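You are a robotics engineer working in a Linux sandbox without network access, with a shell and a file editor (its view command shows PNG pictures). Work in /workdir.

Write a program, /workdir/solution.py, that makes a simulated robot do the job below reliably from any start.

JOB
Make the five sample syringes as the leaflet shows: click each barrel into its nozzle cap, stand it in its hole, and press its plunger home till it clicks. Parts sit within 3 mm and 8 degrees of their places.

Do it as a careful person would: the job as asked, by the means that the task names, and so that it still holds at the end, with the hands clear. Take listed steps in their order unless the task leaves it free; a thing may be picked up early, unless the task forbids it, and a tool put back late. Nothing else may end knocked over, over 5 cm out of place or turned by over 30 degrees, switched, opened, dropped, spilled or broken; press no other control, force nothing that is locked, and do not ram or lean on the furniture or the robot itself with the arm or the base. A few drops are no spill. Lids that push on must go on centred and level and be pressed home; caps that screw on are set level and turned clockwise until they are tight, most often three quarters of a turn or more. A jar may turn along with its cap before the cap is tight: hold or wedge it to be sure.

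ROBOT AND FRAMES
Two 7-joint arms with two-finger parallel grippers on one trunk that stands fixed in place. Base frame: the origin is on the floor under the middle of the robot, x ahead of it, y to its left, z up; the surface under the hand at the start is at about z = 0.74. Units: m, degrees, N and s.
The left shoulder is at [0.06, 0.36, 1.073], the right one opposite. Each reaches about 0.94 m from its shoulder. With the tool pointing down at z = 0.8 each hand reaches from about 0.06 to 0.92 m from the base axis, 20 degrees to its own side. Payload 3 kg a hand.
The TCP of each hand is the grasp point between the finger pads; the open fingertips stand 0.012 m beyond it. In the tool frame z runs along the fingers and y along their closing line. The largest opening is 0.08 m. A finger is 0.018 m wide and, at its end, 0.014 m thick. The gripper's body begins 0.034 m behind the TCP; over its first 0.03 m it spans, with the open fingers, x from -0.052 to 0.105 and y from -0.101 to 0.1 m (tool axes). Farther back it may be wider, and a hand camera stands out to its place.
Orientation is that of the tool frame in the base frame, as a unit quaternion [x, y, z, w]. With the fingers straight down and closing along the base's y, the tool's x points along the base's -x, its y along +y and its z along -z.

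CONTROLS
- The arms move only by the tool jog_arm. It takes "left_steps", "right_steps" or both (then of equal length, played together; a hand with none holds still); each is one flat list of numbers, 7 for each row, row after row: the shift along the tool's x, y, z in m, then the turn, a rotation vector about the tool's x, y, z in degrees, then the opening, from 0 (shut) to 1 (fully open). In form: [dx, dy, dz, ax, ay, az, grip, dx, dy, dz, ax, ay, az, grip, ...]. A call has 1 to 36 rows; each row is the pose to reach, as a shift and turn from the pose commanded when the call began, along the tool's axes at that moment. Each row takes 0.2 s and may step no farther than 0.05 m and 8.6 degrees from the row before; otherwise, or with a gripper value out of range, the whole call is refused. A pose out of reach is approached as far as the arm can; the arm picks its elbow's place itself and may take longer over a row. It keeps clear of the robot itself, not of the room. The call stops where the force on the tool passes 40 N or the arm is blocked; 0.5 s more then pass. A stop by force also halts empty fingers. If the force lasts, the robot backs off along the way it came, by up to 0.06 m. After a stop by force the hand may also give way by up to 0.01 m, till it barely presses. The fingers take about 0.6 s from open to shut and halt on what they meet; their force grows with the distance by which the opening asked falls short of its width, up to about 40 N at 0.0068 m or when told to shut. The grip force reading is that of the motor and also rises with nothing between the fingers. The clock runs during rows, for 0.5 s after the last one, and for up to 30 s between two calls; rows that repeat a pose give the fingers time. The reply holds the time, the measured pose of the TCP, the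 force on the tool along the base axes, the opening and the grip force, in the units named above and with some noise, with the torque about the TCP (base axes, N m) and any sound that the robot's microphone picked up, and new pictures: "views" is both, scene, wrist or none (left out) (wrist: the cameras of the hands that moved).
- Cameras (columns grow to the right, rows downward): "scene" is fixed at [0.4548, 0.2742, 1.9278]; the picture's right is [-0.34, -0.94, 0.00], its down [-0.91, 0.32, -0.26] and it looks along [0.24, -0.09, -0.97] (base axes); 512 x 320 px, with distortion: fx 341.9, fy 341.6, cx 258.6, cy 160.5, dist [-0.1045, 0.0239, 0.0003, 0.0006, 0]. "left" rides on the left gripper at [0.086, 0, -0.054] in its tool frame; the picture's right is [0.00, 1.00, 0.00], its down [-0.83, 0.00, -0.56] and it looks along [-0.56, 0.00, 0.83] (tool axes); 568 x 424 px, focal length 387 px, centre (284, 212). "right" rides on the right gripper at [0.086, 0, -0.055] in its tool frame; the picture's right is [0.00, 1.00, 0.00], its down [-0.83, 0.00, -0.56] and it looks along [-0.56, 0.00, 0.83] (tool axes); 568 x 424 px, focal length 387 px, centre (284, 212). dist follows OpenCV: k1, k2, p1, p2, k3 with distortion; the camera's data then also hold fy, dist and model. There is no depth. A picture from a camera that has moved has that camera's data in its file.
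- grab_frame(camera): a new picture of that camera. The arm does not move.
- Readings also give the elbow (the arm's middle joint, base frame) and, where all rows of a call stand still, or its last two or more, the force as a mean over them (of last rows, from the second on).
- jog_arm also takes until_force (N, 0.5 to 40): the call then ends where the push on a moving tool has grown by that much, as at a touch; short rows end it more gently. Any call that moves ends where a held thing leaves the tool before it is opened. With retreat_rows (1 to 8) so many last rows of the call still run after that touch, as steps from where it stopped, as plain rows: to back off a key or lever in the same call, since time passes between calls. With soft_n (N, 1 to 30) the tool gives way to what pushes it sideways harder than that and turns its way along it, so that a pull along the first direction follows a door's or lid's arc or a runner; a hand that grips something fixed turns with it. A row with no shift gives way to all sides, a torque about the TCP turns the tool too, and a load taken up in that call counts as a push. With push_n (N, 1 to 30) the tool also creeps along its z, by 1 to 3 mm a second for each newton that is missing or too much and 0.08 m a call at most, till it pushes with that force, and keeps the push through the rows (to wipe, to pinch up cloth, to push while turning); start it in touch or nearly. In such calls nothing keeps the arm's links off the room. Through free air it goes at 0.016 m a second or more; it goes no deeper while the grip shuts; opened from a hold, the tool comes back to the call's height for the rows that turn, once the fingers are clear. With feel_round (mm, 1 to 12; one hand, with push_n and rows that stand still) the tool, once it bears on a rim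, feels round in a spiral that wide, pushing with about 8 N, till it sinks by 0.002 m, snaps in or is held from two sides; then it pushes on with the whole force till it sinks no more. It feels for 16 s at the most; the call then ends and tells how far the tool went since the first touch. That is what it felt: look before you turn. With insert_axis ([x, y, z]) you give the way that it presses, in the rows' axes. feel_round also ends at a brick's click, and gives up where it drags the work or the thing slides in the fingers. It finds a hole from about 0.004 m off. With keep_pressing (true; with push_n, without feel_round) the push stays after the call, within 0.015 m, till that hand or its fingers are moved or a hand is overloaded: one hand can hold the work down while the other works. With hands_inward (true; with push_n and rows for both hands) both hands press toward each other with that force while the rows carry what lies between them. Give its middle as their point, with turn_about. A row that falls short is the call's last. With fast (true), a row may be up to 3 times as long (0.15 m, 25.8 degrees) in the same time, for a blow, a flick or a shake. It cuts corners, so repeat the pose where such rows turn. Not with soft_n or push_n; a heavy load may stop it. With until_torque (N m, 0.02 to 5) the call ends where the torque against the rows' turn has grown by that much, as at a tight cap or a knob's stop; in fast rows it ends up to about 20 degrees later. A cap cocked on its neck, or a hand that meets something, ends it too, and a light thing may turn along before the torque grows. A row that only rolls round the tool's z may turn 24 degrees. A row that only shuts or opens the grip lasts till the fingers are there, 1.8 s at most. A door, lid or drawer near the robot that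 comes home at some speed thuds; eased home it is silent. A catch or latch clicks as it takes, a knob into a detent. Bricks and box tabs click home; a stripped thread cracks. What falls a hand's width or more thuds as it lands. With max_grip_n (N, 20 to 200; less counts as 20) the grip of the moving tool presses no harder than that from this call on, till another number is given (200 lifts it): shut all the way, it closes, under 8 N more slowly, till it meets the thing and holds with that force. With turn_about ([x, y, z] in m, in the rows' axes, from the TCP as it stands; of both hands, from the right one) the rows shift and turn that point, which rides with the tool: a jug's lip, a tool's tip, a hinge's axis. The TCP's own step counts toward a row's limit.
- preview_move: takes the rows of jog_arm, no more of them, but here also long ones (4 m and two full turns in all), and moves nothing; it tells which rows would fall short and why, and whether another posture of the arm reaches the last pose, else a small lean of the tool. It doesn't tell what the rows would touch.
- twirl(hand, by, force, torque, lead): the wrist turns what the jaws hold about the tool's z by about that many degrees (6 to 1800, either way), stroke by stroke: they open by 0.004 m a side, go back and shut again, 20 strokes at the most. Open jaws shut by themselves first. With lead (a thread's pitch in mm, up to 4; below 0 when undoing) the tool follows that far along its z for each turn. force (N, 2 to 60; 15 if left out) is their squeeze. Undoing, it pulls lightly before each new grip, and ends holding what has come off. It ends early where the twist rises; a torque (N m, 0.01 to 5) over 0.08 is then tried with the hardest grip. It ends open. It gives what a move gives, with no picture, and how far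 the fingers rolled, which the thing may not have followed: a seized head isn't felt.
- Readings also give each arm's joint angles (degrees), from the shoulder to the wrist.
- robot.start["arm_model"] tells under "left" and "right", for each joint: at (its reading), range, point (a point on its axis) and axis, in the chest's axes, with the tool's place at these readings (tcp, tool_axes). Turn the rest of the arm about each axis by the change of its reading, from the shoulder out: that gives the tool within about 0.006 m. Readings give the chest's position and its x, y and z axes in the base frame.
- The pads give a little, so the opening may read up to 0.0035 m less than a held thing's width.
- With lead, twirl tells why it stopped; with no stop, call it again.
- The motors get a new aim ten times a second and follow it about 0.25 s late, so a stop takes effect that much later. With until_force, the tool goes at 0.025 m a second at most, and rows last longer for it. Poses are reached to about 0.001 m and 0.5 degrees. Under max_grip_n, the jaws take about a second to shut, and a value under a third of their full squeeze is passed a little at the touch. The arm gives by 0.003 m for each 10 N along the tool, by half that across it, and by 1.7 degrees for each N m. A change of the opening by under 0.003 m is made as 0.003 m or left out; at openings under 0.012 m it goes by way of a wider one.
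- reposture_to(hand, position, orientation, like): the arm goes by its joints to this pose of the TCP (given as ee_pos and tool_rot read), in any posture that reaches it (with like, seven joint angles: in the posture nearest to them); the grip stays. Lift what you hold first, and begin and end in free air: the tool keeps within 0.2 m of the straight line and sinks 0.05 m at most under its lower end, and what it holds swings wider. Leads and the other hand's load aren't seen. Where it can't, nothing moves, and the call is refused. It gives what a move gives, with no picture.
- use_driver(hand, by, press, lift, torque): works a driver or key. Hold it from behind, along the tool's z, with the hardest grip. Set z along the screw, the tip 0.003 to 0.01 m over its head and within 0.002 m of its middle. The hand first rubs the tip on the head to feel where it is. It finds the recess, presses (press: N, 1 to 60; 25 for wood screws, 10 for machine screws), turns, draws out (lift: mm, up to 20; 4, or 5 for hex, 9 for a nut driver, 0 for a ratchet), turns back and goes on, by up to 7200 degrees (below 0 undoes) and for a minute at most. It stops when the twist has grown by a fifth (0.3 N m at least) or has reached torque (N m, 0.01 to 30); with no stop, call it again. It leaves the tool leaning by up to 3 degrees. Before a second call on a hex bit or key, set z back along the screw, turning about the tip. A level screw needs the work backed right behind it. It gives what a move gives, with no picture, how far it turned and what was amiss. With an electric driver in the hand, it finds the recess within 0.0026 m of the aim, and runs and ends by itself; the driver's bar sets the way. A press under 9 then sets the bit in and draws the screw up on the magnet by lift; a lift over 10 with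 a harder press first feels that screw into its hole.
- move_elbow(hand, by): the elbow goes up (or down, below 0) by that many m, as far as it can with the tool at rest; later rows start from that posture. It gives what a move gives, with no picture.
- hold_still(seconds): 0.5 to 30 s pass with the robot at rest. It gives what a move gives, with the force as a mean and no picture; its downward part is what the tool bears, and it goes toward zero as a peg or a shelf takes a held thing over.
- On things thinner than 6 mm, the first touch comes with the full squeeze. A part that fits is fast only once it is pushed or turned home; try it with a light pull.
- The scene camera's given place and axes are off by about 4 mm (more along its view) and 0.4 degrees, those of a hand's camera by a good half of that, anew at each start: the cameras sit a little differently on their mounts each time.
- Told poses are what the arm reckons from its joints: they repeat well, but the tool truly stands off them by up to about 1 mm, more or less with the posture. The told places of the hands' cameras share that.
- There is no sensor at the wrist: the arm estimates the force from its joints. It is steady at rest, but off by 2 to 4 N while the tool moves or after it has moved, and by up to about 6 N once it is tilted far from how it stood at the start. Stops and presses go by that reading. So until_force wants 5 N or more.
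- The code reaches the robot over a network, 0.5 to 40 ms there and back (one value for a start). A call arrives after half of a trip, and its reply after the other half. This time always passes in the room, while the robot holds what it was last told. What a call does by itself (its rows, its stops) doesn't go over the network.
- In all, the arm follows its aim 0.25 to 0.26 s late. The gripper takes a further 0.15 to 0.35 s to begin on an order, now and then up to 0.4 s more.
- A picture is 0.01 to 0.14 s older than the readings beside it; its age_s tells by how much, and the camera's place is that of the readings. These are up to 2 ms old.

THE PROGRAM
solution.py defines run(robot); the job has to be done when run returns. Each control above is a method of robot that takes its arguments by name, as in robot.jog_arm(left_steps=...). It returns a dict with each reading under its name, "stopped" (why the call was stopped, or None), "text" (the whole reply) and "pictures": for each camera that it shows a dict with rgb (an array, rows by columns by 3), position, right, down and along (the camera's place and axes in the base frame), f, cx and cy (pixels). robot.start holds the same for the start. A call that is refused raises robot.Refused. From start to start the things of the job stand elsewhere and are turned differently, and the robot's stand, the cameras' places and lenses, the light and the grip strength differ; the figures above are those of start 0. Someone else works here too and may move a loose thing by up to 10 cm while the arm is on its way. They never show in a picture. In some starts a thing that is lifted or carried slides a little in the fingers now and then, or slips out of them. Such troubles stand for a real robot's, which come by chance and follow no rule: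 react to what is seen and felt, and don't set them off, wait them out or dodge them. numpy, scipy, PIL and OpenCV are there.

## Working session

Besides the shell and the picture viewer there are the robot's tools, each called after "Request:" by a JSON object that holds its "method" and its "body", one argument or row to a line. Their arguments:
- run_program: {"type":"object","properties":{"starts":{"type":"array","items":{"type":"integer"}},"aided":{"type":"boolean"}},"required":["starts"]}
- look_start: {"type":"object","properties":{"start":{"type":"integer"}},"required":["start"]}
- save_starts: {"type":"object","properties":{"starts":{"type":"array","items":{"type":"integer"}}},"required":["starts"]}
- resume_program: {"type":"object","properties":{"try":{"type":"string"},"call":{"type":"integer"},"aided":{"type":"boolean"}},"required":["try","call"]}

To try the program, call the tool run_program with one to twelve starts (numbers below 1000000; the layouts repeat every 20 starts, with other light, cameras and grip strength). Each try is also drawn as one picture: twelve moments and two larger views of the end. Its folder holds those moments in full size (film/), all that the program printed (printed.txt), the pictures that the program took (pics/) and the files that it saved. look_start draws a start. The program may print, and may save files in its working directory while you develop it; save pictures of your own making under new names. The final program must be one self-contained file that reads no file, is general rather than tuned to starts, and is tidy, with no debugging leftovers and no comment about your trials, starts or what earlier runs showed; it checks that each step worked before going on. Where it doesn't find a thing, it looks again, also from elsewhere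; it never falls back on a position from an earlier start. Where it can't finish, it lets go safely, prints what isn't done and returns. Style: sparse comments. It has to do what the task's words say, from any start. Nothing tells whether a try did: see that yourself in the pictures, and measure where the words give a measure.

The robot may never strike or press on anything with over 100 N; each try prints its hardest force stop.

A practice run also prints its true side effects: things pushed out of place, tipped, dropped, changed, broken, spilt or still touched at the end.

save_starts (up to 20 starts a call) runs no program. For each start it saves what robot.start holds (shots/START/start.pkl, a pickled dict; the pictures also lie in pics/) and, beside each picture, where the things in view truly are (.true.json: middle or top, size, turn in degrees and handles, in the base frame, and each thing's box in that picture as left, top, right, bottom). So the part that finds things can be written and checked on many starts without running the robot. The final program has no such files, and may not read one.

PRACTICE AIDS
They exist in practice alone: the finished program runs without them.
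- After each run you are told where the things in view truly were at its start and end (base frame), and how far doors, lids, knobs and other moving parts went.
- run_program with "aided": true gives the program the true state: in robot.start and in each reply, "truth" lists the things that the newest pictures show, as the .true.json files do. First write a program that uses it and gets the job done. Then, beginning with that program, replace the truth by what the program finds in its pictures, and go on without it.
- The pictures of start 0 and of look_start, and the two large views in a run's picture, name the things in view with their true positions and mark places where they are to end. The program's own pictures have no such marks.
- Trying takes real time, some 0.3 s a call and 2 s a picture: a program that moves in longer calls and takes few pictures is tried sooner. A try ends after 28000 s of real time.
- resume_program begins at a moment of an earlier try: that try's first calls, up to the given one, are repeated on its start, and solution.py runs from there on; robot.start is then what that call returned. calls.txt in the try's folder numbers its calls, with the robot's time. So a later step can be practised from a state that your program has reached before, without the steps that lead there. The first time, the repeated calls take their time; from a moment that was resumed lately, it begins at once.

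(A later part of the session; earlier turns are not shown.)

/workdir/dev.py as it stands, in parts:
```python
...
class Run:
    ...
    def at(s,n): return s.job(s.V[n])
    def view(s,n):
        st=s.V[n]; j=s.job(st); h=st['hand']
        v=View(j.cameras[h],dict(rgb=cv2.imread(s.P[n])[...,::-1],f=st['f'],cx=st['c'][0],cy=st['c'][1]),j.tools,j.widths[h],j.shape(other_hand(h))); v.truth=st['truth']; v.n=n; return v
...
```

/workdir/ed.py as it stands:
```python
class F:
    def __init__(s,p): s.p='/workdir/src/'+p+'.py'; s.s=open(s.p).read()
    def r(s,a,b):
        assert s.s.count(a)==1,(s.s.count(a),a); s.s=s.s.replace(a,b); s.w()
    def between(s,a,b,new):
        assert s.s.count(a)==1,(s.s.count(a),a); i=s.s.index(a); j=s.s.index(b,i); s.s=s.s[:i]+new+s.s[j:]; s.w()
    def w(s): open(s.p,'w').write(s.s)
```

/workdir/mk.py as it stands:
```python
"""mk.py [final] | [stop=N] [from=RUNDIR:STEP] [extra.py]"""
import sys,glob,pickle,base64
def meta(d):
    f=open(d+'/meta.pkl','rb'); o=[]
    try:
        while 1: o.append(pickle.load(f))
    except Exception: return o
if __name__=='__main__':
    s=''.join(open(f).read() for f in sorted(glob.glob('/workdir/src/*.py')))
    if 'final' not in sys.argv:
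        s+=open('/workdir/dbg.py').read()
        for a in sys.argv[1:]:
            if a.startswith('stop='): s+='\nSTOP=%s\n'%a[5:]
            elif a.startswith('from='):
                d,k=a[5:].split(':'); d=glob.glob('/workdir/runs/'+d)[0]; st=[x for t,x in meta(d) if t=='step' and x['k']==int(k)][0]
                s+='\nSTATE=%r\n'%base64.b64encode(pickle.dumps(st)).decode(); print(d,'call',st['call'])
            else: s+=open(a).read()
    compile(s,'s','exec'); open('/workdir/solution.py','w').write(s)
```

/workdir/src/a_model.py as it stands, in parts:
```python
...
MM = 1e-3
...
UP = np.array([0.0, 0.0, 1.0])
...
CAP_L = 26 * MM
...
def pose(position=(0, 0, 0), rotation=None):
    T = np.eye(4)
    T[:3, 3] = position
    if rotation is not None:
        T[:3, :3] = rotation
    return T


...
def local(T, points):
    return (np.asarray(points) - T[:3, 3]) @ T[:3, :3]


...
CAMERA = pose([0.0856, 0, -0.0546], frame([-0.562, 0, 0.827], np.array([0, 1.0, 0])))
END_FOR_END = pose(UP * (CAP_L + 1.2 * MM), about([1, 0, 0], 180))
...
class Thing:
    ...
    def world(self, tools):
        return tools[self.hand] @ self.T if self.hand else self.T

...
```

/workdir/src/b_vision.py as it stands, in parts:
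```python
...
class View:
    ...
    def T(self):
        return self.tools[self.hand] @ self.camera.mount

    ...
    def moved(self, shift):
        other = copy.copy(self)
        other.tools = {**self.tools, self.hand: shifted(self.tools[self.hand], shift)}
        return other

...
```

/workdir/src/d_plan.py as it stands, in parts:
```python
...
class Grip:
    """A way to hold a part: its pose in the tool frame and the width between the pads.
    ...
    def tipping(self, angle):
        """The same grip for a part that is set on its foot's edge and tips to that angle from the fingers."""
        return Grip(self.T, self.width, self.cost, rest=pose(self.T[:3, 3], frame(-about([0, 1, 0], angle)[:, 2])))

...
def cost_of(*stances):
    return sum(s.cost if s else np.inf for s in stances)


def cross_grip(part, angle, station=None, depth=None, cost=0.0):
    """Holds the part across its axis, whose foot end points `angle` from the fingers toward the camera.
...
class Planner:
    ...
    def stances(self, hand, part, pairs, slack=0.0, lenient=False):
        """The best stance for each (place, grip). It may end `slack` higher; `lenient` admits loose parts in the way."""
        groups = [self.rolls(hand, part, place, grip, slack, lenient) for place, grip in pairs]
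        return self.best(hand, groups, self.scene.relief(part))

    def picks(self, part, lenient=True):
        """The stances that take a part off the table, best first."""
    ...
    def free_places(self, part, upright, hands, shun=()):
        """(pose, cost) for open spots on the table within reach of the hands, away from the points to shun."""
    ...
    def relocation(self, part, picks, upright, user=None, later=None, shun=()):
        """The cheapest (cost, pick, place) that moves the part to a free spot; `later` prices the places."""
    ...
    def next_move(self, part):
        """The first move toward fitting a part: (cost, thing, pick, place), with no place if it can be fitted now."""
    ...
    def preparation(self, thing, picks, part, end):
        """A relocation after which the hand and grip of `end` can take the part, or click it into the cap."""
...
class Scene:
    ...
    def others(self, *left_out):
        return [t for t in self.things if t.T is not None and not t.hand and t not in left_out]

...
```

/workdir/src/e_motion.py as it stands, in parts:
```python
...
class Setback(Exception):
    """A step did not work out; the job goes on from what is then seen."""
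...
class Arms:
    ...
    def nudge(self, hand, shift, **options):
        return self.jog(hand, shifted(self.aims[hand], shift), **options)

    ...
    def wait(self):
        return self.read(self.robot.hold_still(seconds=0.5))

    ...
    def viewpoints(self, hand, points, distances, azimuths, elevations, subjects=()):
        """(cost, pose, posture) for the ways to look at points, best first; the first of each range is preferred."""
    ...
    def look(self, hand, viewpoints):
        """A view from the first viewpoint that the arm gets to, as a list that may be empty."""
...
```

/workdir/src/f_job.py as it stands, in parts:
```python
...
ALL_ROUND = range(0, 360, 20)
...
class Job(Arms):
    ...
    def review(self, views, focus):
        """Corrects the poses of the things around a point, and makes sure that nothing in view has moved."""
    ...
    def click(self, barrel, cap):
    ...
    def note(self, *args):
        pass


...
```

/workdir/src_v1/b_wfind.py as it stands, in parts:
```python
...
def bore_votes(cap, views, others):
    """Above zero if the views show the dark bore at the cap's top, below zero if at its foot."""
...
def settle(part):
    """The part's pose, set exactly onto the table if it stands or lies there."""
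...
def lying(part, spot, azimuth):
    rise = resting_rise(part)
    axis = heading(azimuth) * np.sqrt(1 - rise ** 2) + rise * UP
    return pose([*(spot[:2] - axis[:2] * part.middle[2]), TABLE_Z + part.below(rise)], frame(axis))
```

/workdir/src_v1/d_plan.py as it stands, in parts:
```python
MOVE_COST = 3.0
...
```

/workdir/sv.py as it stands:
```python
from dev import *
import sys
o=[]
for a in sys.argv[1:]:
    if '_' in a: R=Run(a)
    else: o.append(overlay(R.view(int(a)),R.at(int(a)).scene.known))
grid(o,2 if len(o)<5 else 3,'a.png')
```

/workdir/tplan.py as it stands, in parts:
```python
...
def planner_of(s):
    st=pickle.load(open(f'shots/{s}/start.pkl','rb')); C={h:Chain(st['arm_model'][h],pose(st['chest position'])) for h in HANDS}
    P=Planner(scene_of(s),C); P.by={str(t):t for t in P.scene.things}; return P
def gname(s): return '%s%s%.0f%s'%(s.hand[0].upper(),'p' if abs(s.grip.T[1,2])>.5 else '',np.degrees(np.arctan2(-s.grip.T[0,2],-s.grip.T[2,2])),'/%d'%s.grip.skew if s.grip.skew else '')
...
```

```bash
cd /workdir && cat > e.py <<'E'
from ed import F
f=F('d_plan')
f.r('''class Planner:''','''def per_scene(method):
    """Keeps the results of a planner's method for as long as nothing has moved."""
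    @functools.wraps(method)
    def kept(self, *args):
        state = (len(self.failures), b"".join(t.world(self.scene.tools).tobytes() for t in self.scene.known + self.scene.unexplored))
        if self.kept.get("state") != state:
            self.kept = {"state": state}
        if (method, args) not in self.kept:
            self.kept[method, args] = method(self, *args)
        return self.kept[method, args]
    return kept


class Planner:''')
f.r('self.failures, self.verdicts = [], {}','self.failures, self.verdicts, self.kept = [], {}, {}')
f.r('    def picks(self','    @per_scene\n    def picks(self')
f.r('    def free_places(self, part, upright, hands, shun=()):','    @per_scene\n    def free_places(self, part, upright, hands, shun):')
f.r('{hand, user or hand}, shun)','frozenset({hand, user or hand}), tuple(map(tuple, shun)))')
f.r('''        best, picks = (np.inf, None, None, None), functools.cache(self.picks)
''','''        best = (np.inf, None, None, None)
''')
f.r('self.preparation(thing, picks(thing), part, end)','self.preparation(thing, part, end)')
f.r('def preparation(self, thing, picks, part, end):','def preparation(self, thing, part, end):')
f.between('''        cost, pick, place = self.relocation(thing, picks, upright, end.hand, later)''','''    def clearing''','''        move = self.relocation(thing, self.picks(thing), upright, end.hand, later)
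        return move if move[0] < 3 * MOVE_COST else min(move, self.detour(thing, end.hand), key=lambda m: m[0])

    @per_scene
    def detour(self, thing, user):
        """A relocation to where the part can be taken anew for its preparation."""
        def later(places):
            return np.min([[cost_of(s) for s in self.stances(hand, thing, [(T, g) for T in places])]
                           for hand in HANDS for g in raising_grips(thing)], 0)

        if thing.kind == "cap" and not stands(thing):
            cost, pick, place = self.relocation(thing, self.picks(thing), False, later=later)
        else:
            cost, pick, place = self.relocation(thing, self.picks(thing), stands(thing), user, shun=[thing.place])
        raised = self.relocation(thing, self.picks(thing), True, user) if thing.kind == "cap" and not stands(thing) else (np.inf,)
        return min((cost + 2 * MOVE_COST, pick, place), (raised[0] + MOVE_COST, *raised[1:]), key=lambda m: m[0])

''')
f.r('''        upright = thing.kind == "cap" or (thing.kind == "plunger" and thing.T[2, 2] > 0.9)
        move = self.relocation(thing, self.picks(thing), upright,''','''        move = self.relocation(thing, self.picks(thing), thing.kind == "cap" or stands(thing),''')
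f.r('''        upright = thing.kind != "barrel" and thing.T[2, 2] > 0.9
        _, pick, place = self.relocation(thing, self.picks(thing, lenient), upright,''','''        _, pick, place = self.relocation(thing, self.picks(thing, lenient), stands(thing),''')
f.r('''def carrying_grips(part):''','''def stands(part):
    return part.kind != "barrel" and part.T[2, 2] > 0.9


def raising_grips(cap):
    """The grips with which a lying cap can be stood up."""
    return [cross_grip(cap, a, s, cost=0.5).tipping(rest) for a, s, rest in ((44, 0.011, 32), (-62, 0.014, -52))]


def carrying_grips(part):''')
f.between('''        grips = [cross_grip(part, a, s, d, c + abs(a) / 150)''','''        return grips + [Grip(pose(8''','''        if stands(part):
            return [cross_grip(part, a, s, d, c + abs(a) / 150) for a in (0, 25, -25, -45) for s, d, c in ((0.019, 0.005, 0), (0.022, 0.008, 0.7))]
        if part.T[2, 2] < -0.9:
            laying = [cross_grip(part, a, 0.018, 0.006).tipping(rest) for a, rest in ((28, 48), (-48, -68))]
            return [Grip(g.T @ END_FOR_END, g.width, rest=g.rest @ END_FOR_END) for g in laying]
        grips = raising_grips(part) + [cross_grip(part, a, CAP_L / 2, cost=0.3) for a in (90, -90)]
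''')
f.s=f.s.replace('if part.kind == "plunger" and part.T[2, 2] > 0.9:','if stands(part):'); f.w()
E
python e.py; cat > t2.py <<'E'
from tplan import *
rng=np.random.default_rng(0)
for k in range(8):
    P=planner_of(15); sc=P.scene; i=k%5; cap=sc.caps[i]
    cap.T=lying(cap,cap.place,rng.uniform(0,360)) if k<6 else cap.T@END_FOR_END
    o=[]; t0=time.time()
    for n in range(5):
        c,t,pick,place=P.next_move(sc.barrels[i])
        if t is None: o.append('STUCK'); break
        o.append(f'{t.kind[0]}{t.size}:{gname(pick)}({c:.0f})'+('' if place is None else '>%.2f,%.2f'%tuple(place[:2,3])+'^'*int(place[2,2]>.9)))
        if place is None: break
        t.T=place
    print(k,*o,'%.0fs'%(time.time()-t0),flush=True)
E
export OMP_NUM_THREADS=1; (timeout 500 python t2.py > p1.txt 2>&1 & timeout 500 python tplan.py 11 16 > p2.txt 2>&1; wait); cat p1.txt p2.txt
```

```text
0 c0:Rp-180/-28(16)>0.72,-0.44 c0:R-62(9)>0.59,0.06^ b0:L55(3) 34s
1 c1:Rp-180(12)>0.64,-0.44 c1:R-62(9)>0.60,0.07^ b1:L45(1) 11s
2 c2:R-90(11)>0.65,-0.44 c2:R44(8)>0.65,0.13^ b2:L45(1) 9s
3 c3:R-90(17)>0.65,-0.44 c3:R44(12)>0.69,-0.47^ b3:L-90(8)>0.73,0.06 b3:R55(2) 27s
4 c4:Rp-180/-14(14)>0.72,-0.44 c4:R44(9)>0.65,0.13^ b4:L55(2) 24s
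5 c0:Rp-180/42(17)>0.64,-0.44 c0:R-62(9)>0.59,0.06^ b0:L55(3) 25s
6 c1:L-152(15)>0.62,0.31 c1:L-62(7)>0.73,0.36^ b1:L45(1) 8s
7 c2:L132(13)>0.73,0.37 c2:L44(7)>0.76,0.31^ b2:L45(1) 9s
11 103s b2:Lp-180(2)>0.73,0.70 b2:L45(0) b4:L-90(0)>0.74,0.70 b4:L37(0) b0:L-90(2)>0.63,0.66 b0:L45(0) b1:L90(0)>0.64,0.65 b1:L45(0) c3:L74/42(1)>0.62,0.68 c3:L44(0)>0.61,0.70^ b3:L-90(0)>0.58,0.50 b3:L45(0) p2:R35(0) p4:R20(0) p1:R35(0) p3:R20(0) p0:R50(0)
16 100s b0:Rp-180/-14(2)>0.71,-0.47 b0:R90(0)>0.73,-0.54 b0:R45(1) b1:Rp-180(1)>0.77,-0.41 b1:R45(1) b4:L90(0)>0.58,0.48 b4:L45(0) b3:L-90(0)>0.73,0.59 b3:L45(0) c2:L106/28(1)>0.61,0.58 c2:L44(0)>0.61,0.59^ b2:Lp-180(0)>0.74,0.55 b2:L37(1) p3:R20(0) p0:L20(0) p1:R20(0) p2:R20(0) p4:R20(0)
```

```bash
cd /workdir && cat > e.py <<'E'
from ed import F
f=F('d_plan')
f.r('        stances = self.picks(thing)\n','        stances = list(self.picks(thing))\n')
f=F('f_job')
f.r('''        self.review(views, thing.place)
        return views
''','''        self.review(views, thing.place)
        if thing.kind == "cap":
            self.check_bore(thing, hand, views)
        return views

    def check_bore(self, cap, hand, views):
        """Makes sure which end of a cap is the open one."""
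        if abs(cap.T[2, 2]) < 0.5:
            along = np.degrees(np.arctan2(cap.T[1, 2], cap.T[0, 2])) + np.array([0, 180, 20, 200, -20, 160, 35, -35])
            views = self.look(hand, self.viewpoints(hand, [cap.place], (0.22, 0.28, 0.35), along, (35, 45, 55), [cap]))
        if bore_votes(cap, views, self.scene.others(cap)) < -0.2:
            cap.T = settle(cap.at(cap.T @ END_FOR_END))
            raise Setback(f"the {cap} is the other way round")
''')
f.between('''        start = self.tools[hand][2, 3]
        lead =''','''    def click(''','''        reply = self.nudge(hand, -(depth + force * 0.9 * MM) * UP, step=0.0015, until_force=force)
        heard = [reply.get("heard"), self.wait().get("heard")]
        self.note('push', reply, 0, force)
        clicked = any(word in str(sound) for sound in heard for word in ("snap", "click"))
        if not (clicked or reply["stopped"]):
            raise Setback("the push met no resistance")
        return clicked

''')
f.r('''        views = self.look(hand, self.viewpoints(hand, points, 0.2 + 0.015 * len(parts) + np.array([0.03, 0.1, 0.18]), ALL_ROUND, (25, 38), parts))
''','''        distances, azimuths = 0.2 + 0.015 * len(parts) + np.array([0.03, 0.1, 0.18]), (0, -20, 20, -40, 40) if len(parts) > 1 else ALL_ROUND
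        views = self.look(hand, self.viewpoints(hand, points, distances, azimuths, (25, 38, 50), parts))
''')
f.r('self.grip = self.destination = self.current = None','self.grip = self.destination = self.current = self.attempt = None')
E
python e.py; cat > t2.py <<'E'
from dev import *
np.set_printoptions(precision=2)
o=[]
for d in sorted(glob.glob('runs/01[14]_*')):
    R=Run(d[5:]); r=[]
    for n in range(16,len(R.V)):
        st=R.V[n]
        C=st['tools'][st['hand']]@CAMERA
        for name,(T,h,_) in st['scene']['things'].items():
            if name.endswith('cap') and T is not None and not h and st['widths'][st['hand']]>.07 and C[2,2]<-.69:
                q=local(C,T[:3,3]+.013*UP)
                if np.hypot(*q[:2])<.005:
                    j=R.at(n); c=j.by[name]; r.append(bore_votes(c,[R.view(n)],j.scene.others(c)))
    print(d,np.array(r))
E
python t2.py; python mk.py
```

```text
runs/011_start0 [0.86 0.86 0.86 0.86]
runs/011_start14 [0.84 0.84 0.85 0.85 0.85]
runs/011_start2 [0.85 0.68 0.85 0.85 0.85]
runs/011_start4 [0.68 0.85 0.85 0.96 0.22 0.85 0.85]
runs/011_start6 [0.85 0.85 0.85 0.85 0.86 0.85 0.86 0.85 0.86]
runs/011_start7 [0.86 0.69 0.86 0.85 0.72 0.85 0.85 0.85]
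runs/014_start10 [0.68 0.68 0.85 0.85 0.85]
runs/014_start12 [0.32 0.85 0.85 0.85 0.85]
runs/014_start17 [0.85 0.85 0.85 0.85]
runs/014_start5 [0.85 0.85 0.85 0.85]
runs/014_start8 [0.85 0.85 0.85 0.85 0.85]
runs/014_start9 [0.85 0.85 0.68 0.85 0.85]
```

Request:
{"method": "run_program", "body": {
  "starts": [3,5,11,16,19,1],
  "aided": true
}}

```text
start 3: the program ran to its end; ended at 1377 s after 935 calls; force stops 0; side effects: none; picture: runs/015_start3/film.png
truly, at the start (base frame, m): nozzle cap middle [0.535, 0.314, 0.753], turned -88.0 degrees; nozzle cap middle [0.612, 0.254, 0.753], turned -173.0 degrees; nozzle cap middle [0.659, 0.009, 0.753], turned -18.0 degrees; nozzle cap middle [0.559, 0.315, 0.753], turned 18.0 degrees; nozzle cap middle [0.652, 0.212, 0.753], turned -60.0 degrees; five millilitre barrel middle [0.734, 0.298, 0.749], turned -88.0 degrees; plunger middle [0.767, -0.24, 0.779], turned -24.0 degrees; ten millilitre barrel middle [0.583, 0.447, 0.751], turned 37.0 degrees; plunger middle [0.68, -0.343, 0.8], turned -90.0 degrees; twenty millilitre barrel middle [0.602, 0.297, 0.753], turned -46.0 degrees; plunger middle [0.669, 0.092, 0.795], turned -18.0 degrees; thirty millilitre barrel middle [0.678, 0.633, 0.755], turned -56.0 degrees; plunger middle [0.6, -0.37, 0.799], turned -163.0 degrees; sixty millilitre barrel middle [0.803, 0.499, 0.757], turned -52.0 degrees; plunger middle [0.588, -0.152, 0.808], turned 163.0 degrees; plunger holder middle [0.68, -0.235, 0.757], turned -90.0 degrees
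truly, at the end (base frame, m): nozzle cap middle [0.73, 0.208, 0.757], turned -123.0 degrees; nozzle cap middle [0.73, 0.154, 0.757], turned -152.0 degrees; nozzle cap middle [0.73, 0.1, 0.757], turned -78.0 degrees; nozzle cap middle [0.73, 0.046, 0.757], turned 42.0 degrees; nozzle cap middle [0.73, -0.008, 0.757], turned 0.0 degrees; five millilitre barrel middle [0.731, 0.208, 0.797], turned 174.0 degrees; plunger middle [0.731, 0.208, 0.812], turned -51.0 degrees; ten millilitre barrel middle [0.73, 0.154, 0.81], turned -177.0 degrees; plunger middle [0.73, 0.154, 0.825], turned -159.0 degrees; twenty millilitre barrel middle [0.73, 0.1, 0.813], turned -90.0 degrees; plunger middle [0.73, 0.1, 0.828], turned -86.0 degrees; thirty millilitre barrel middle [0.73, 0.046, 0.817], turned -168.0 degrees; plunger middle [0.73, 0.046, 0.832], turned 119.0 degrees; sixty millilitre barrel middle [0.73, -0.008, 0.826], turned -119.0 degrees; plunger middle [0.73, -0.008, 0.841], turned 52.0 degrees; barrel holder middle [0.68, 0.435, 0.758], turned -90.0 degrees
Trying again: the 5 ml barrel is not where it was.
Trying again: the 5 ml barrel is not where it was.
Trying again: the 5 ml barrel is not where it was.
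Trying again: the 5 ml barrel is not where it was.
Trying again: the left arm has no clear way.
Trying again: the left arm has no clear way.
All five syringes are made.
steps 53 calls 925 pics 162 clock 1376.5 cpu 171

start 5: the program ran to its end; ended at 1514 s after 957 calls; force stops 0; side effects: none; picture: runs/015_start5/film.png
truly, at the start (base frame, m): nozzle cap middle [0.658, -0.1, 0.753], turned 109.0 degrees; nozzle cap middle [0.67, 0.018, 0.753], turned 117.0 degrees; nozzle cap middle [0.654, 0.108, 0.753], turned 166.0 degrees; nozzle cap middle [0.565, 0.307, 0.753], turned -106.0 degrees; nozzle cap middle [0.533, -0.095, 0.753], turned -111.0 degrees; five millilitre barrel middle [0.778, 0.438, 0.749], turned -71.0 degrees; plunger middle [0.768, -0.1, 0.779], turned -65.0 degrees; ten millilitre barrel middle [0.749, 0.32, 0.751], turned -144.0 degrees; plunger middle [0.674, -0.376, 0.8], turned -89.0 degrees; twenty millilitre barrel middle [0.606, 0.39, 0.753], turned 50.0 degrees; plunger middle [0.69, -0.462, 0.795], turned 85.0 degrees; thirty millilitre barrel middle [0.809, 0.206, 0.755], turned -127.0 degrees; plunger middle [0.596, -0.172, 0.799], turned 158.0 degrees; sixty millilitre barrel middle [0.593, 0.234, 0.757], turned -37.0 degrees; plunger middle [0.6, -0.459, 0.808], turned 31.0 degrees; cap holder middle [0.6, 0.05, 0.749], turned -90.0 degrees
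truly, at the end (base frame, m): nozzle cap middle [0.73, 0.158, 0.757], turned -5.0 degrees; nozzle cap middle [0.73, 0.104, 0.757], turned 125.0 degrees; nozzle cap middle [0.73, 0.05, 0.757], turned 131.0 degrees; nozzle cap middle [0.73, -0.004, 0.757], turned -22.0 degrees; nozzle cap middle [0.73, -0.058, 0.757], turned -51.0 degrees; five millilitre barrel middle [0.73, 0.158, 0.797], turned 167.0 degrees; plunger middle [0.73, 0.158, 0.812], turned -177.0 degrees; ten millilitre barrel middle [0.73, 0.104, 0.81], turned -142.0 degrees; plunger middle [0.73, 0.104, 0.825], turned 143.0 degrees; twenty millilitre barrel middle [0.73, 0.05, 0.813], turned -173.0 degrees; plunger middle [0.73, 0.05, 0.828], turned -9.0 degrees; thirty millilitre barrel middle [0.73, -0.004, 0.817], turned -109.0 degrees; plunger middle [0.73, -0.004, 0.832], turned 93.0 degrees; sixty millilitre barrel middle [0.73, -0.058, 0.826], turned -151.0 degrees; plunger middle [0.73, -0.058, 0.841], turned -46.0 degrees; barrel holder middle [0.68, 0.385, 0.758], turned -90.0 degrees
Trying again: the fingers did not close on the 30 ml barrel.
Trying again: the fingers did not close on the 30 ml barrel.
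Trying again: the fingers did not close on the 30 ml barrel.
Trying again: the fingers did not close on the 30 ml barrel.
All five syringes are made.
steps 53 calls 953 pics 163 clock 1513.9 cpu 203

start 11: the program ran to its end; ended at 1542 s after 1009 calls; force stops 0; side effects: none; picture: runs/015_start11/film.png
truly, at the start (base frame, m): nozzle cap middle [0.616, 0.348, 0.753], turned -115.0 degrees; nozzle cap middle [0.53, 0.221, 0.753], turned 78.0 degrees; nozzle cap middle [0.682, 0.023, 0.753], turned 56.0 degrees; nozzle cap middle [0.725, 0.34, 0.748], turned 178.0 degrees; nozzle cap middle [0.64, 0.013, 0.753], turned -4.0 degrees; five millilitre barrel middle [0.57, 0.35, 0.749], turned 7.0 degrees; plunger middle [0.642, -0.414, 0.779], turned 77.0 degrees; ten millilitre barrel middle [0.587, 0.395, 0.751], turned 69.0 degrees; plunger middle [0.668, -0.299, 0.8], turned -70.0 degrees; twenty millilitre barrel middle [0.787, 0.152, 0.753], turned -158.0 degrees; plunger middle [0.68, 0.135, 0.795], turned -7.0 degrees; thirty millilitre barrel middle [0.802, 0.569, 0.755], turned 167.0 degrees; plunger middle [0.82, -0.389, 0.799], turned 138.0 degrees; sixty millilitre barrel middle [0.768, 0.426, 0.757], turned 173.0 degrees; plunger middle [0.841, -0.187, 0.808], turned -130.0 degrees; plunger holder middle [0.632, -0.197, 0.757], turned -70.0 degrees
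truly, at the end (base frame, m): nozzle cap middle [0.73, 0.258, 0.757], turned -97.0 degrees; nozzle cap middle [0.73, 0.204, 0.757], turned 161.0 degrees; nozzle cap middle [0.73, 0.15, 0.757], turned -3.0 degrees; nozzle cap middle [0.73, 0.096, 0.757], turned 1.0 degrees; nozzle cap middle [0.73, 0.042, 0.757], turned 149.0 degrees; five millilitre barrel middle [0.73, 0.258, 0.797], turned -150.0 degrees; plunger middle [0.73, 0.258, 0.812], turned 73.0 degrees; ten millilitre barrel middle [0.73, 0.204, 0.81], turned 89.0 degrees; plunger middle [0.73, 0.204, 0.825], turned -140.0 degrees; twenty millilitre barrel middle [0.73, 0.15, 0.813], turned 151.0 degrees; plunger middle [0.73, 0.15, 0.828], turned -74.0 degrees; thirty millilitre barrel middle [0.73, 0.096, 0.817], turned 164.0 degrees; plunger middle [0.73, 0.096, 0.832], turned -151.0 degrees; sixty millilitre barrel middle [0.73, 0.042, 0.826], turned 160.0 degrees; plunger middle [0.73, 0.042, 0.841], turned -122.0 degrees; barrel holder middle [0.68, 0.485, 0.758], turned -90.0 degrees
Trying again: the 60 ml barrel slipped out of the fingers.
Trying again: the 5 ml barrel is not where it was.
Trying again: the left arm has no clear way.
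Trying again: the left arm has no clear way.
Trying again: the left arm has no clear way.
Trying again: the left arm has no clear way.
Trying again: the left arm has no clear way.
Trying again: the 5 ml plunger did not go into the 5 ml barrel.
Trying again: the 5 ml plunger did not go into the 5 ml barrel.
All five syringes are made.
steps 58 calls 1003 pics 165 clock 1541.8 cpu 206

start 16: the program ran to its end; ended at 1550 s after 996 calls; force stops 0; side effects: none; picture: runs/015_start16/film.png
truly, at the start (base frame, m): nozzle cap middle [0.57, 0.303, 0.753], turned 149.0 degrees; nozzle cap middle [0.639, -0.229, 0.753], turned 46.0 degrees; nozzle cap middle [0.657, 0.123, 0.747], turned -122.0 degrees; nozzle cap middle [0.827, 0.137, 0.753], turned -47.0 degrees; nozzle cap middle [0.66, 0.058, 0.753], turned 96.0 degrees; five millilitre barrel middle [0.783, -0.003, 0.749], turned -147.0 degrees; ten millilitre barrel middle [0.672, 0.161, 0.751], turned 179.0 degrees; plunger middle [0.776, -0.322, 0.8], turned -98.0 degrees; twenty millilitre barrel middle [0.746, 0.329, 0.753], turned -15.0 degrees; plunger middle [0.55, -0.319, 0.795], turned -22.0 degrees; thirty millilitre barrel middle [0.59, 0.237, 0.755], turned 129.0 degrees; plunger middle [0.703, -0.14, 0.799], turned -75.0 degrees; sixty millilitre barrel middle [0.826, 0.262, 0.757], turned -172.0 degrees; plunger middle [0.628, -0.408, 0.808], turned -129.0 degrees; plunger holder middle [0.792, -0.215, 0.757], turned -98.0 degrees; cap holder middle [0.6, 0.05, 0.749], turned -90.0 degrees
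truly, at the end (base frame, m): nozzle cap middle [0.73, 0.158, 0.757], turned 156.0 degrees; nozzle cap middle [0.729, 0.104, 0.757], turned 20.0 degrees; nozzle cap middle [0.73, 0.05, 0.757], turned 66.0 degrees; nozzle cap middle [0.729, -0.004, 0.757], turned -37.0 degrees; nozzle cap middle [0.73, -0.058, 0.757], turned 132.0 degrees; five millilitre barrel middle [0.73, 0.158, 0.797], turned 13.0 degrees; plunger middle [0.73, 0.158, 0.812], turned 113.0 degrees; ten millilitre barrel middle [0.73, 0.104, 0.81], turned -134.0 degrees; plunger middle [0.73, 0.104, 0.825], turned -120.0 degrees; twenty millilitre barrel middle [0.73, 0.05, 0.813], turned -150.0 degrees; plunger middle [0.73, 0.05, 0.828], turned -134.0 degrees; thirty millilitre barrel middle [0.73, -0.004, 0.817], turned -151.0 degrees; plunger middle [0.73, -0.004, 0.832], turned -87.0 degrees; sixty millilitre barrel middle [0.73, -0.058, 0.826], turned -150.0 degrees; plunger middle [0.73, -0.058, 0.841], turned 145.0 degrees; barrel holder middle [0.68, 0.385, 0.758], turned -90.0 degrees
Trying again: something is not where it should be.
Trying again: the 20 ml cap is the other way round.
Trying again: the 20 ml cap is not where it was.
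All five syringes are made.
steps 55 calls 994 pics 169 clock 1550.4 cpu 212

start 19: the program ran to its end; ended at 1098 s after 719 calls; force stops 0; side effects: none; picture: runs/015_start19/film.png
truly, at the start (base frame, m): nozzle cap middle [0.777, -0.15, 0.753], turned -111.0 degrees; nozzle cap middle [0.684, -0.106, 0.753], turned 117.0 degrees; nozzle cap middle [0.726, 0.141, 0.753], turned -106.0 degrees; nozzle cap middle [0.632, 0.401, 0.753], turned 66.0 degrees; nozzle cap middle [0.609, 0.231, 0.753], turned -118.0 degrees; five millilitre barrel middle [0.744, 0.067, 0.779], turned -165.0 degrees; plunger middle [0.608, -0.173, 0.779], turned 21.0 degrees; ten millilitre barrel middle [0.667, 0.393, 0.766], turned -131.0 degrees; plunger middle [0.691, -0.386, 0.8], turned -90.0 degrees; twenty millilitre barrel middle [0.672, 0.263, 0.753], turned 23.0 degrees; plunger middle [0.832, -0.21, 0.795], turned -101.0 degrees; thirty millilitre barrel middle [0.653, 0.58, 0.755], turned 174.0 degrees; plunger middle [0.622, -0.275, 0.799], turned 153.0 degrees; sixty millilitre barrel middle [0.82, 0.323, 0.757], turned -1.0 degrees; plunger middle [0.725, -0.054, 0.808], turned 98.0 degrees; plunger holder middle [0.69, -0.278, 0.757], turned -90.0 degrees
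truly, at the end (base frame, m): nozzle cap middle [0.777, -0.15, 0.753], turned -111.0 degrees; nozzle cap middle [0.78, 0.104, 0.757], turned 46.0 degrees; nozzle cap middle [0.78, 0.05, 0.757], turned -81.0 degrees; nozzle cap middle [0.78, -0.004, 0.757], turned 83.0 degrees; nozzle cap middle [0.78, -0.058, 0.757], turned -33.0 degrees; five millilitre barrel middle [0.744, 0.067, 0.779], turned -165.0 degrees; plunger middle [0.608, -0.173, 0.779], turned 21.0 degrees; ten millilitre barrel middle [0.78, 0.104, 0.81], turned 150.0 degrees; plunger middle [0.78, 0.104, 0.825], turned -105.0 degrees; twenty millilitre barrel middle [0.78, 0.05, 0.813], turned -129.0 degrees; plunger middle [0.78, 0.05, 0.828], turned -84.0 degrees; thirty millilitre barrel middle [0.78, -0.004, 0.817], turned -169.0 degrees; plunger middle [0.78, -0.004, 0.832], turned 116.0 degrees; sixty millilitre barrel middle [0.78, -0.058, 0.826], turned -114.0 degrees; plunger middle [0.78, -0.058, 0.841], turned 105.0 degrees
Trying again: the left arm has no clear way.
Trying again: the 10 ml barrel is not where it was.
Trying again: there is no way to take the 5 ml barrel.
Trying again: there is no way to take the 5 ml barrel.
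Trying again: there is no way to take the 5 ml barrel.
Not done: the 5 ml syringe.
steps 36 calls 709 pics 133 clock 1098.0 cpu 148

start 1: the program ran to its end; ended at 1158 s after 768 calls; force stops 0; side effects: none; picture: runs/015_start1/film.png
truly, at the start (base frame, m): nozzle cap middle [0.631, 0.442, 0.753], turned 113.0 degrees; nozzle cap middle [0.596, 0.048, 0.753], turned -117.0 degrees; nozzle cap middle [0.601, 0.335, 0.753], turned 153.0 degrees; nozzle cap middle [0.853, 0.406, 0.753], turned 73.0 degrees; nozzle cap middle [0.672, -0.073, 0.753], turned -137.0 degrees; five millilitre barrel middle [0.772, 0.643, 0.749], turned 2.0 degrees; plunger middle [0.744, 0.047, 0.779], turned 0.0 degrees; ten millilitre barrel middle [0.602, 0.386, 0.751], turned -81.0 degrees; plunger middle [0.763, -0.321, 0.8], turned -98.0 degrees; twenty millilitre barrel middle [0.609, 0.279, 0.753], turned -86.0 degrees; plunger middle [0.67, -0.32, 0.795], turned 26.0 degrees; thirty millilitre barrel middle [0.651, 0.636, 0.755], turned 58.0 degrees; plunger middle [0.646, -0.204, 0.799], turned 106.0 degrees; sixty millilitre barrel middle [0.783, 0.289, 0.757], turned 116.0 degrees; plunger middle [0.759, -0.427, 0.808], turned -158.0 degrees; plunger holder middle [0.779, -0.214, 0.757], turned -98.0 degrees
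truly, at the end (base frame, m): nozzle cap middle [0.78, 0.207, 0.757], turned 134.0 degrees; nozzle cap middle [0.779, 0.154, 0.757], turned -104.0 degrees; nozzle cap middle [0.78, 0.1, 0.757], turned -171.0 degrees; nozzle cap middle [0.78, 0.046, 0.757], turned 36.0 degrees; nozzle cap middle [0.78, -0.008, 0.757], turned -53.0 degrees; five millilitre barrel middle [0.78, 0.207, 0.797], turned 134.0 degrees; plunger middle [0.78, 0.207, 0.812], turned -88.0 degrees; ten millilitre barrel middle [0.78, 0.154, 0.81], turned -138.0 degrees; plunger middle [0.78, 0.154, 0.825], turned -32.0 degrees; twenty millilitre barrel middle [0.78, 0.1, 0.813], turned -138.0 degrees; plunger middle [0.78, 0.1, 0.828], turned 57.0 degrees; thirty millilitre barrel middle [0.78, 0.046, 0.817], turned -162.0 degrees; plunger middle [0.78, 0.046, 0.832], turned 93.0 degrees; sixty millilitre barrel middle [0.78, -0.008, 0.826], turned -82.0 degrees; plunger middle [0.78, -0.008, 0.841], turned -109.0 degrees
Trying again: the 5 ml barrel is not where it was.
Trying again: there is no room to grip the 5 ml barrel.
All five syringes are made.
steps 41 calls 767 pics 128 clock 1158.4 cpu 120
```

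```bash
cd /workdir; cat > sb.sh <<'E'
#!/bin/bash
# sb.sh RUN : plans, setbacks and the last picture before each
awk '/^STEP/{s=$2} /^      pic/{p=$2} /  plan/{pl=$0} /SETBACK/{print "step",s,"pic",p,$0," <-",pl}' runs/$1/log.txt | cut -c1-190
E
chmod +x sb.sh; for s in 3 5 11 16 19 1; do echo == $s; ./sb.sh 015_start$s; done
```

```text
== 3
step 1 pic 22   SETBACK the 5 ml barrel is not where it was  <-   plan 1.0 5 ml barrel left -98 [0.73 0.3  0.75] [0.6 0.5]
step 4 pic 31   SETBACK the 5 ml barrel is not where it was  <-   plan 0.3 5 ml barrel left -90 [0.83 0.38 0.75] [0.6 0.5]
step 7 pic 40   SETBACK the 5 ml barrel is not where it was  <-   plan 0.5 5 ml barrel left -90 [0.82 0.41 0.75] [0.62 0.5 ]
step 10 pic 49   SETBACK the 5 ml barrel is not where it was  <-   plan 1.0 5 ml barrel left -90 [0.8  0.42 0.75] [0.62 0.5 ]
step 14 pic 58   SETBACK the left arm has no clear way  <-   plan 0.5 5 ml barrel left 45 [0.6  0.54 0.75] 
step 16 pic 61   SETBACK the left arm has no clear way  <-   plan 0.4 5 ml barrel left 55 [0.6  0.54 0.75] 
== 5
step 2 pic 24   SETBACK the fingers did not close on the 30 ml barrel  <-   plan 1.2 30 ml barrel left pinch [0.81 0.21 0.76] [0.78 0.59]
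step 3 pic 26   SETBACK the fingers did not close on the 30 ml barrel  <-   plan 1.2 30 ml barrel left pinch [0.81 0.21 0.76] [0.78 0.6 ]
step 4 pic 28   SETBACK the fingers did not close on the 30 ml barrel  <-   plan 3.7 30 ml barrel left pinch [0.81 0.21 0.76] [0.78 0.59]
step 5 pic 30   SETBACK the fingers did not close on the 30 ml barrel  <-   plan 3.7 30 ml barrel left pinch [0.81 0.2  0.76] [0.78 0.6 ]
== 11
step 8 pic 39   SETBACK the 60 ml barrel slipped out of the fingers  <-   plan 0.3 60 ml barrel left 37 [0.67 0.69 0.76] 
step 14 pic 61   SETBACK the 5 ml barrel is not where it was  <-   plan 2.3 5 ml barrel left -90 [0.57 0.35 0.75] [0.63 0.66]
step 30 pic 110   SETBACK the left arm has no clear way  <-   plan 1.0 30 ml barrel left 45 [0.58 0.56 0.76] 
step 31 pic 112   SETBACK the left arm has no clear way  <-   plan 3.5 30 ml barrel left 45 [0.58 0.56 0.76] 
step 32 pic 113   SETBACK the left arm has no clear way  <-   plan 0.2 30 ml barrel left -90 [0.58 0.56 0.76] [0.66 0.29]
step 33 pic 114   SETBACK the left arm has no clear way  <-   plan 0.4 30 ml barrel left -90 [0.58 0.56 0.76] [0.66 0.29]
step 37 pic 122   SETBACK the left arm has no clear way  <-   plan 0.4 30 ml barrel left 45 [0.62 0.33 0.76] 
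step 53 pic 157   SETBACK the 5 ml plunger did not go into the 5 ml barrel  <-   plan 0.2 5 ml plunger right 50 [ 0.64 -0.41  0.78] 
step 54 pic 160   SETBACK the 5 ml plunger did not go into the 5 ml barrel  <-   plan 0.2 5 ml plunger right 50 [ 0.64 -0.41  0.78] 
== 16
step 12 pic 56   SETBACK something is not where it should be  <-   plan 1.1 10 ml barrel right 45 [ 0.75 -0.45  0.75] 
step 27 pic 113   SETBACK the 20 ml cap is the other way round  <-   plan 0.2 20 ml cap left 44 [0.62 0.59 0.75] [0.61 0.59]
step 28 pic 115   SETBACK the 20 ml cap is not where it was  <-   plan 0.2 20 ml cap left 132 [0.61 0.6  0.75] [0.61 0.58]
== 19
step 1 pic 38   SETBACK the left arm has no clear way  <-   plan 1.4 20 ml barrel left 77 [0.67 0.26 0.75] 
step 5 pic 53   SETBACK the 10 ml barrel is not where it was  <-   plan 1.4 10 ml barrel left 60 [0.67 0.39 0.77] [0.72 0.53]
step 20 pic 109   SETBACK there is no way to take the 5 ml barrel  <-   plan 0.4 30 ml barrel left 45 [0.72 0.6  0.76] 
step 21 pic 110   SETBACK there is no way to take the 5 ml barrel  <-   plan 0.4 30 ml barrel left 45 [0.72 0.6  0.76] 
step 22 pic 111   SETBACK there is no way to take the 5 ml barrel  <-   plan 0.4 30 ml barrel left 45 [0.72 0.6  0.76] 
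== 1
step 15 pic 77   SETBACK the 5 ml barrel is not where it was  <-   plan 0.4 5 ml barrel left -90 [0.77 0.64 0.75] [0.68 0.61]
step 17 pic 82   SETBACK there is no room to grip the 5 ml barrel  <-   plan 0.1 5 ml barrel left -90 [0.65 0.72 0.75] [0.68 0.61]
```

```bash
cd /workdir && sed -n '/^STEP 4 /,/^STEP 5 /p' runs/015_start3/log.txt | cut -c1-150; sed -n '/^STEP 27 /,/^STEP 28 /p' runs/015_start16/log.txt | cut -c1-150; OMP_NUM_THREADS=1 python sv.py 015_start3 30 31 015_start16 56 112 113 115
```

```text
STEP 4 call 110 clock 184.8 cpu 55 held 5 ml barrel
      pic 29 left
  hold 5 ml barrel q 0.98 foot [ 0.88 -0.02 -1.18] ang -0.1 y -0.2
      c113 rep l [809.2 400.6 831.2] F [-1.6, 0.1, -1.5] w 0.0135   
      pic 30 left
  hold 5 ml barrel q 0.95 foot [ 0.94 -0.04 -1.13] ang -0.0 y -0.2
      c116 jog l [809.1 401.2 792. ] F [-0.5, 0.5, -0.8] w 0.0135 6  
      c117 jog l [809.5 401.5 772.8] F [0.5, -0.8, -1.1] w 0.0135 6  
      c118 jog l [809.6 401.2 764.9] F [-0.4, -1.3, -0.5] w 0.0135 6  
      c119 jog l [809.5 401.3 765.1] F [-0.6, -1.7, -1.0] w 0.0374   
      c120 jog l [808.4 401.1 779.8] F [-1.2, 0.3, -1.4] w 0.0374   
      c121 jog l [809.7 401.  797.5] F [-0.3, 0.1, -2.0] w 0.0374   
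      c122 jog l [809.7 401.  797.7] F [-0.3, 0.0, -1.6] w 0.0798   
      c123 jog l [809.6 400.5 814.7] F [-0.4, 0.0, -1.3] w 0.0798   
      c124 rep l [741.5 356.4 908.6] F [-0.2, 0.5, -1.1] w 0.0798   
      pic 31 left
  SETBACK the 5 ml barrel is not where it was
STEP 5 call 126 clock 203.5 cpu 56 held None
STEP 27 call 590 clock 917.3 cpu 156 held 20 ml cap
      c591 rep l [615.4 604.  824.4] F [0.6, -1.4, -1.0] w 0.0133   
      c592 rep l [610.5 599.4 845. ] F [0.3, -1.5, -0.6] w 0.0133   
      c593 rep l [610.6 598.9 804.3] F [0.4, -1.1, 0.5] w 0.0133   
      c594 jog l [610.9 599.2 770.7] F [-1.5, -1.6, 0.3] w 0.0133 6  
      c595 jog l [610.8 598.9 762.6] F [-0.2, -0.8, -0.5] w 0.0133 6  
      c596 jog l [610.8 598.9 762.6] F [0.0, -1.0, -0.4] w 0.0372   
      c597 jog l [610.8 599.4 777.5] F [0.6, -2.0, 0.9] w 0.0372   
      c598 jog l [610.9 599.  808.8] F [-0.4, -1.4, -0.1] w 0.0372   
      c599 jog l [610.7 598.8 808.7] F [-0.6, -1.7, 0.1] w 0.0802   
      c600 rep l [620.1 637.7 909.5] F [1.9, -1.1, -2.3] w 0.0802   
      pic 113 left
  SETBACK the 20 ml cap is the other way round
STEP 28 call 602 clock 936.5 cpu 157 held None
```

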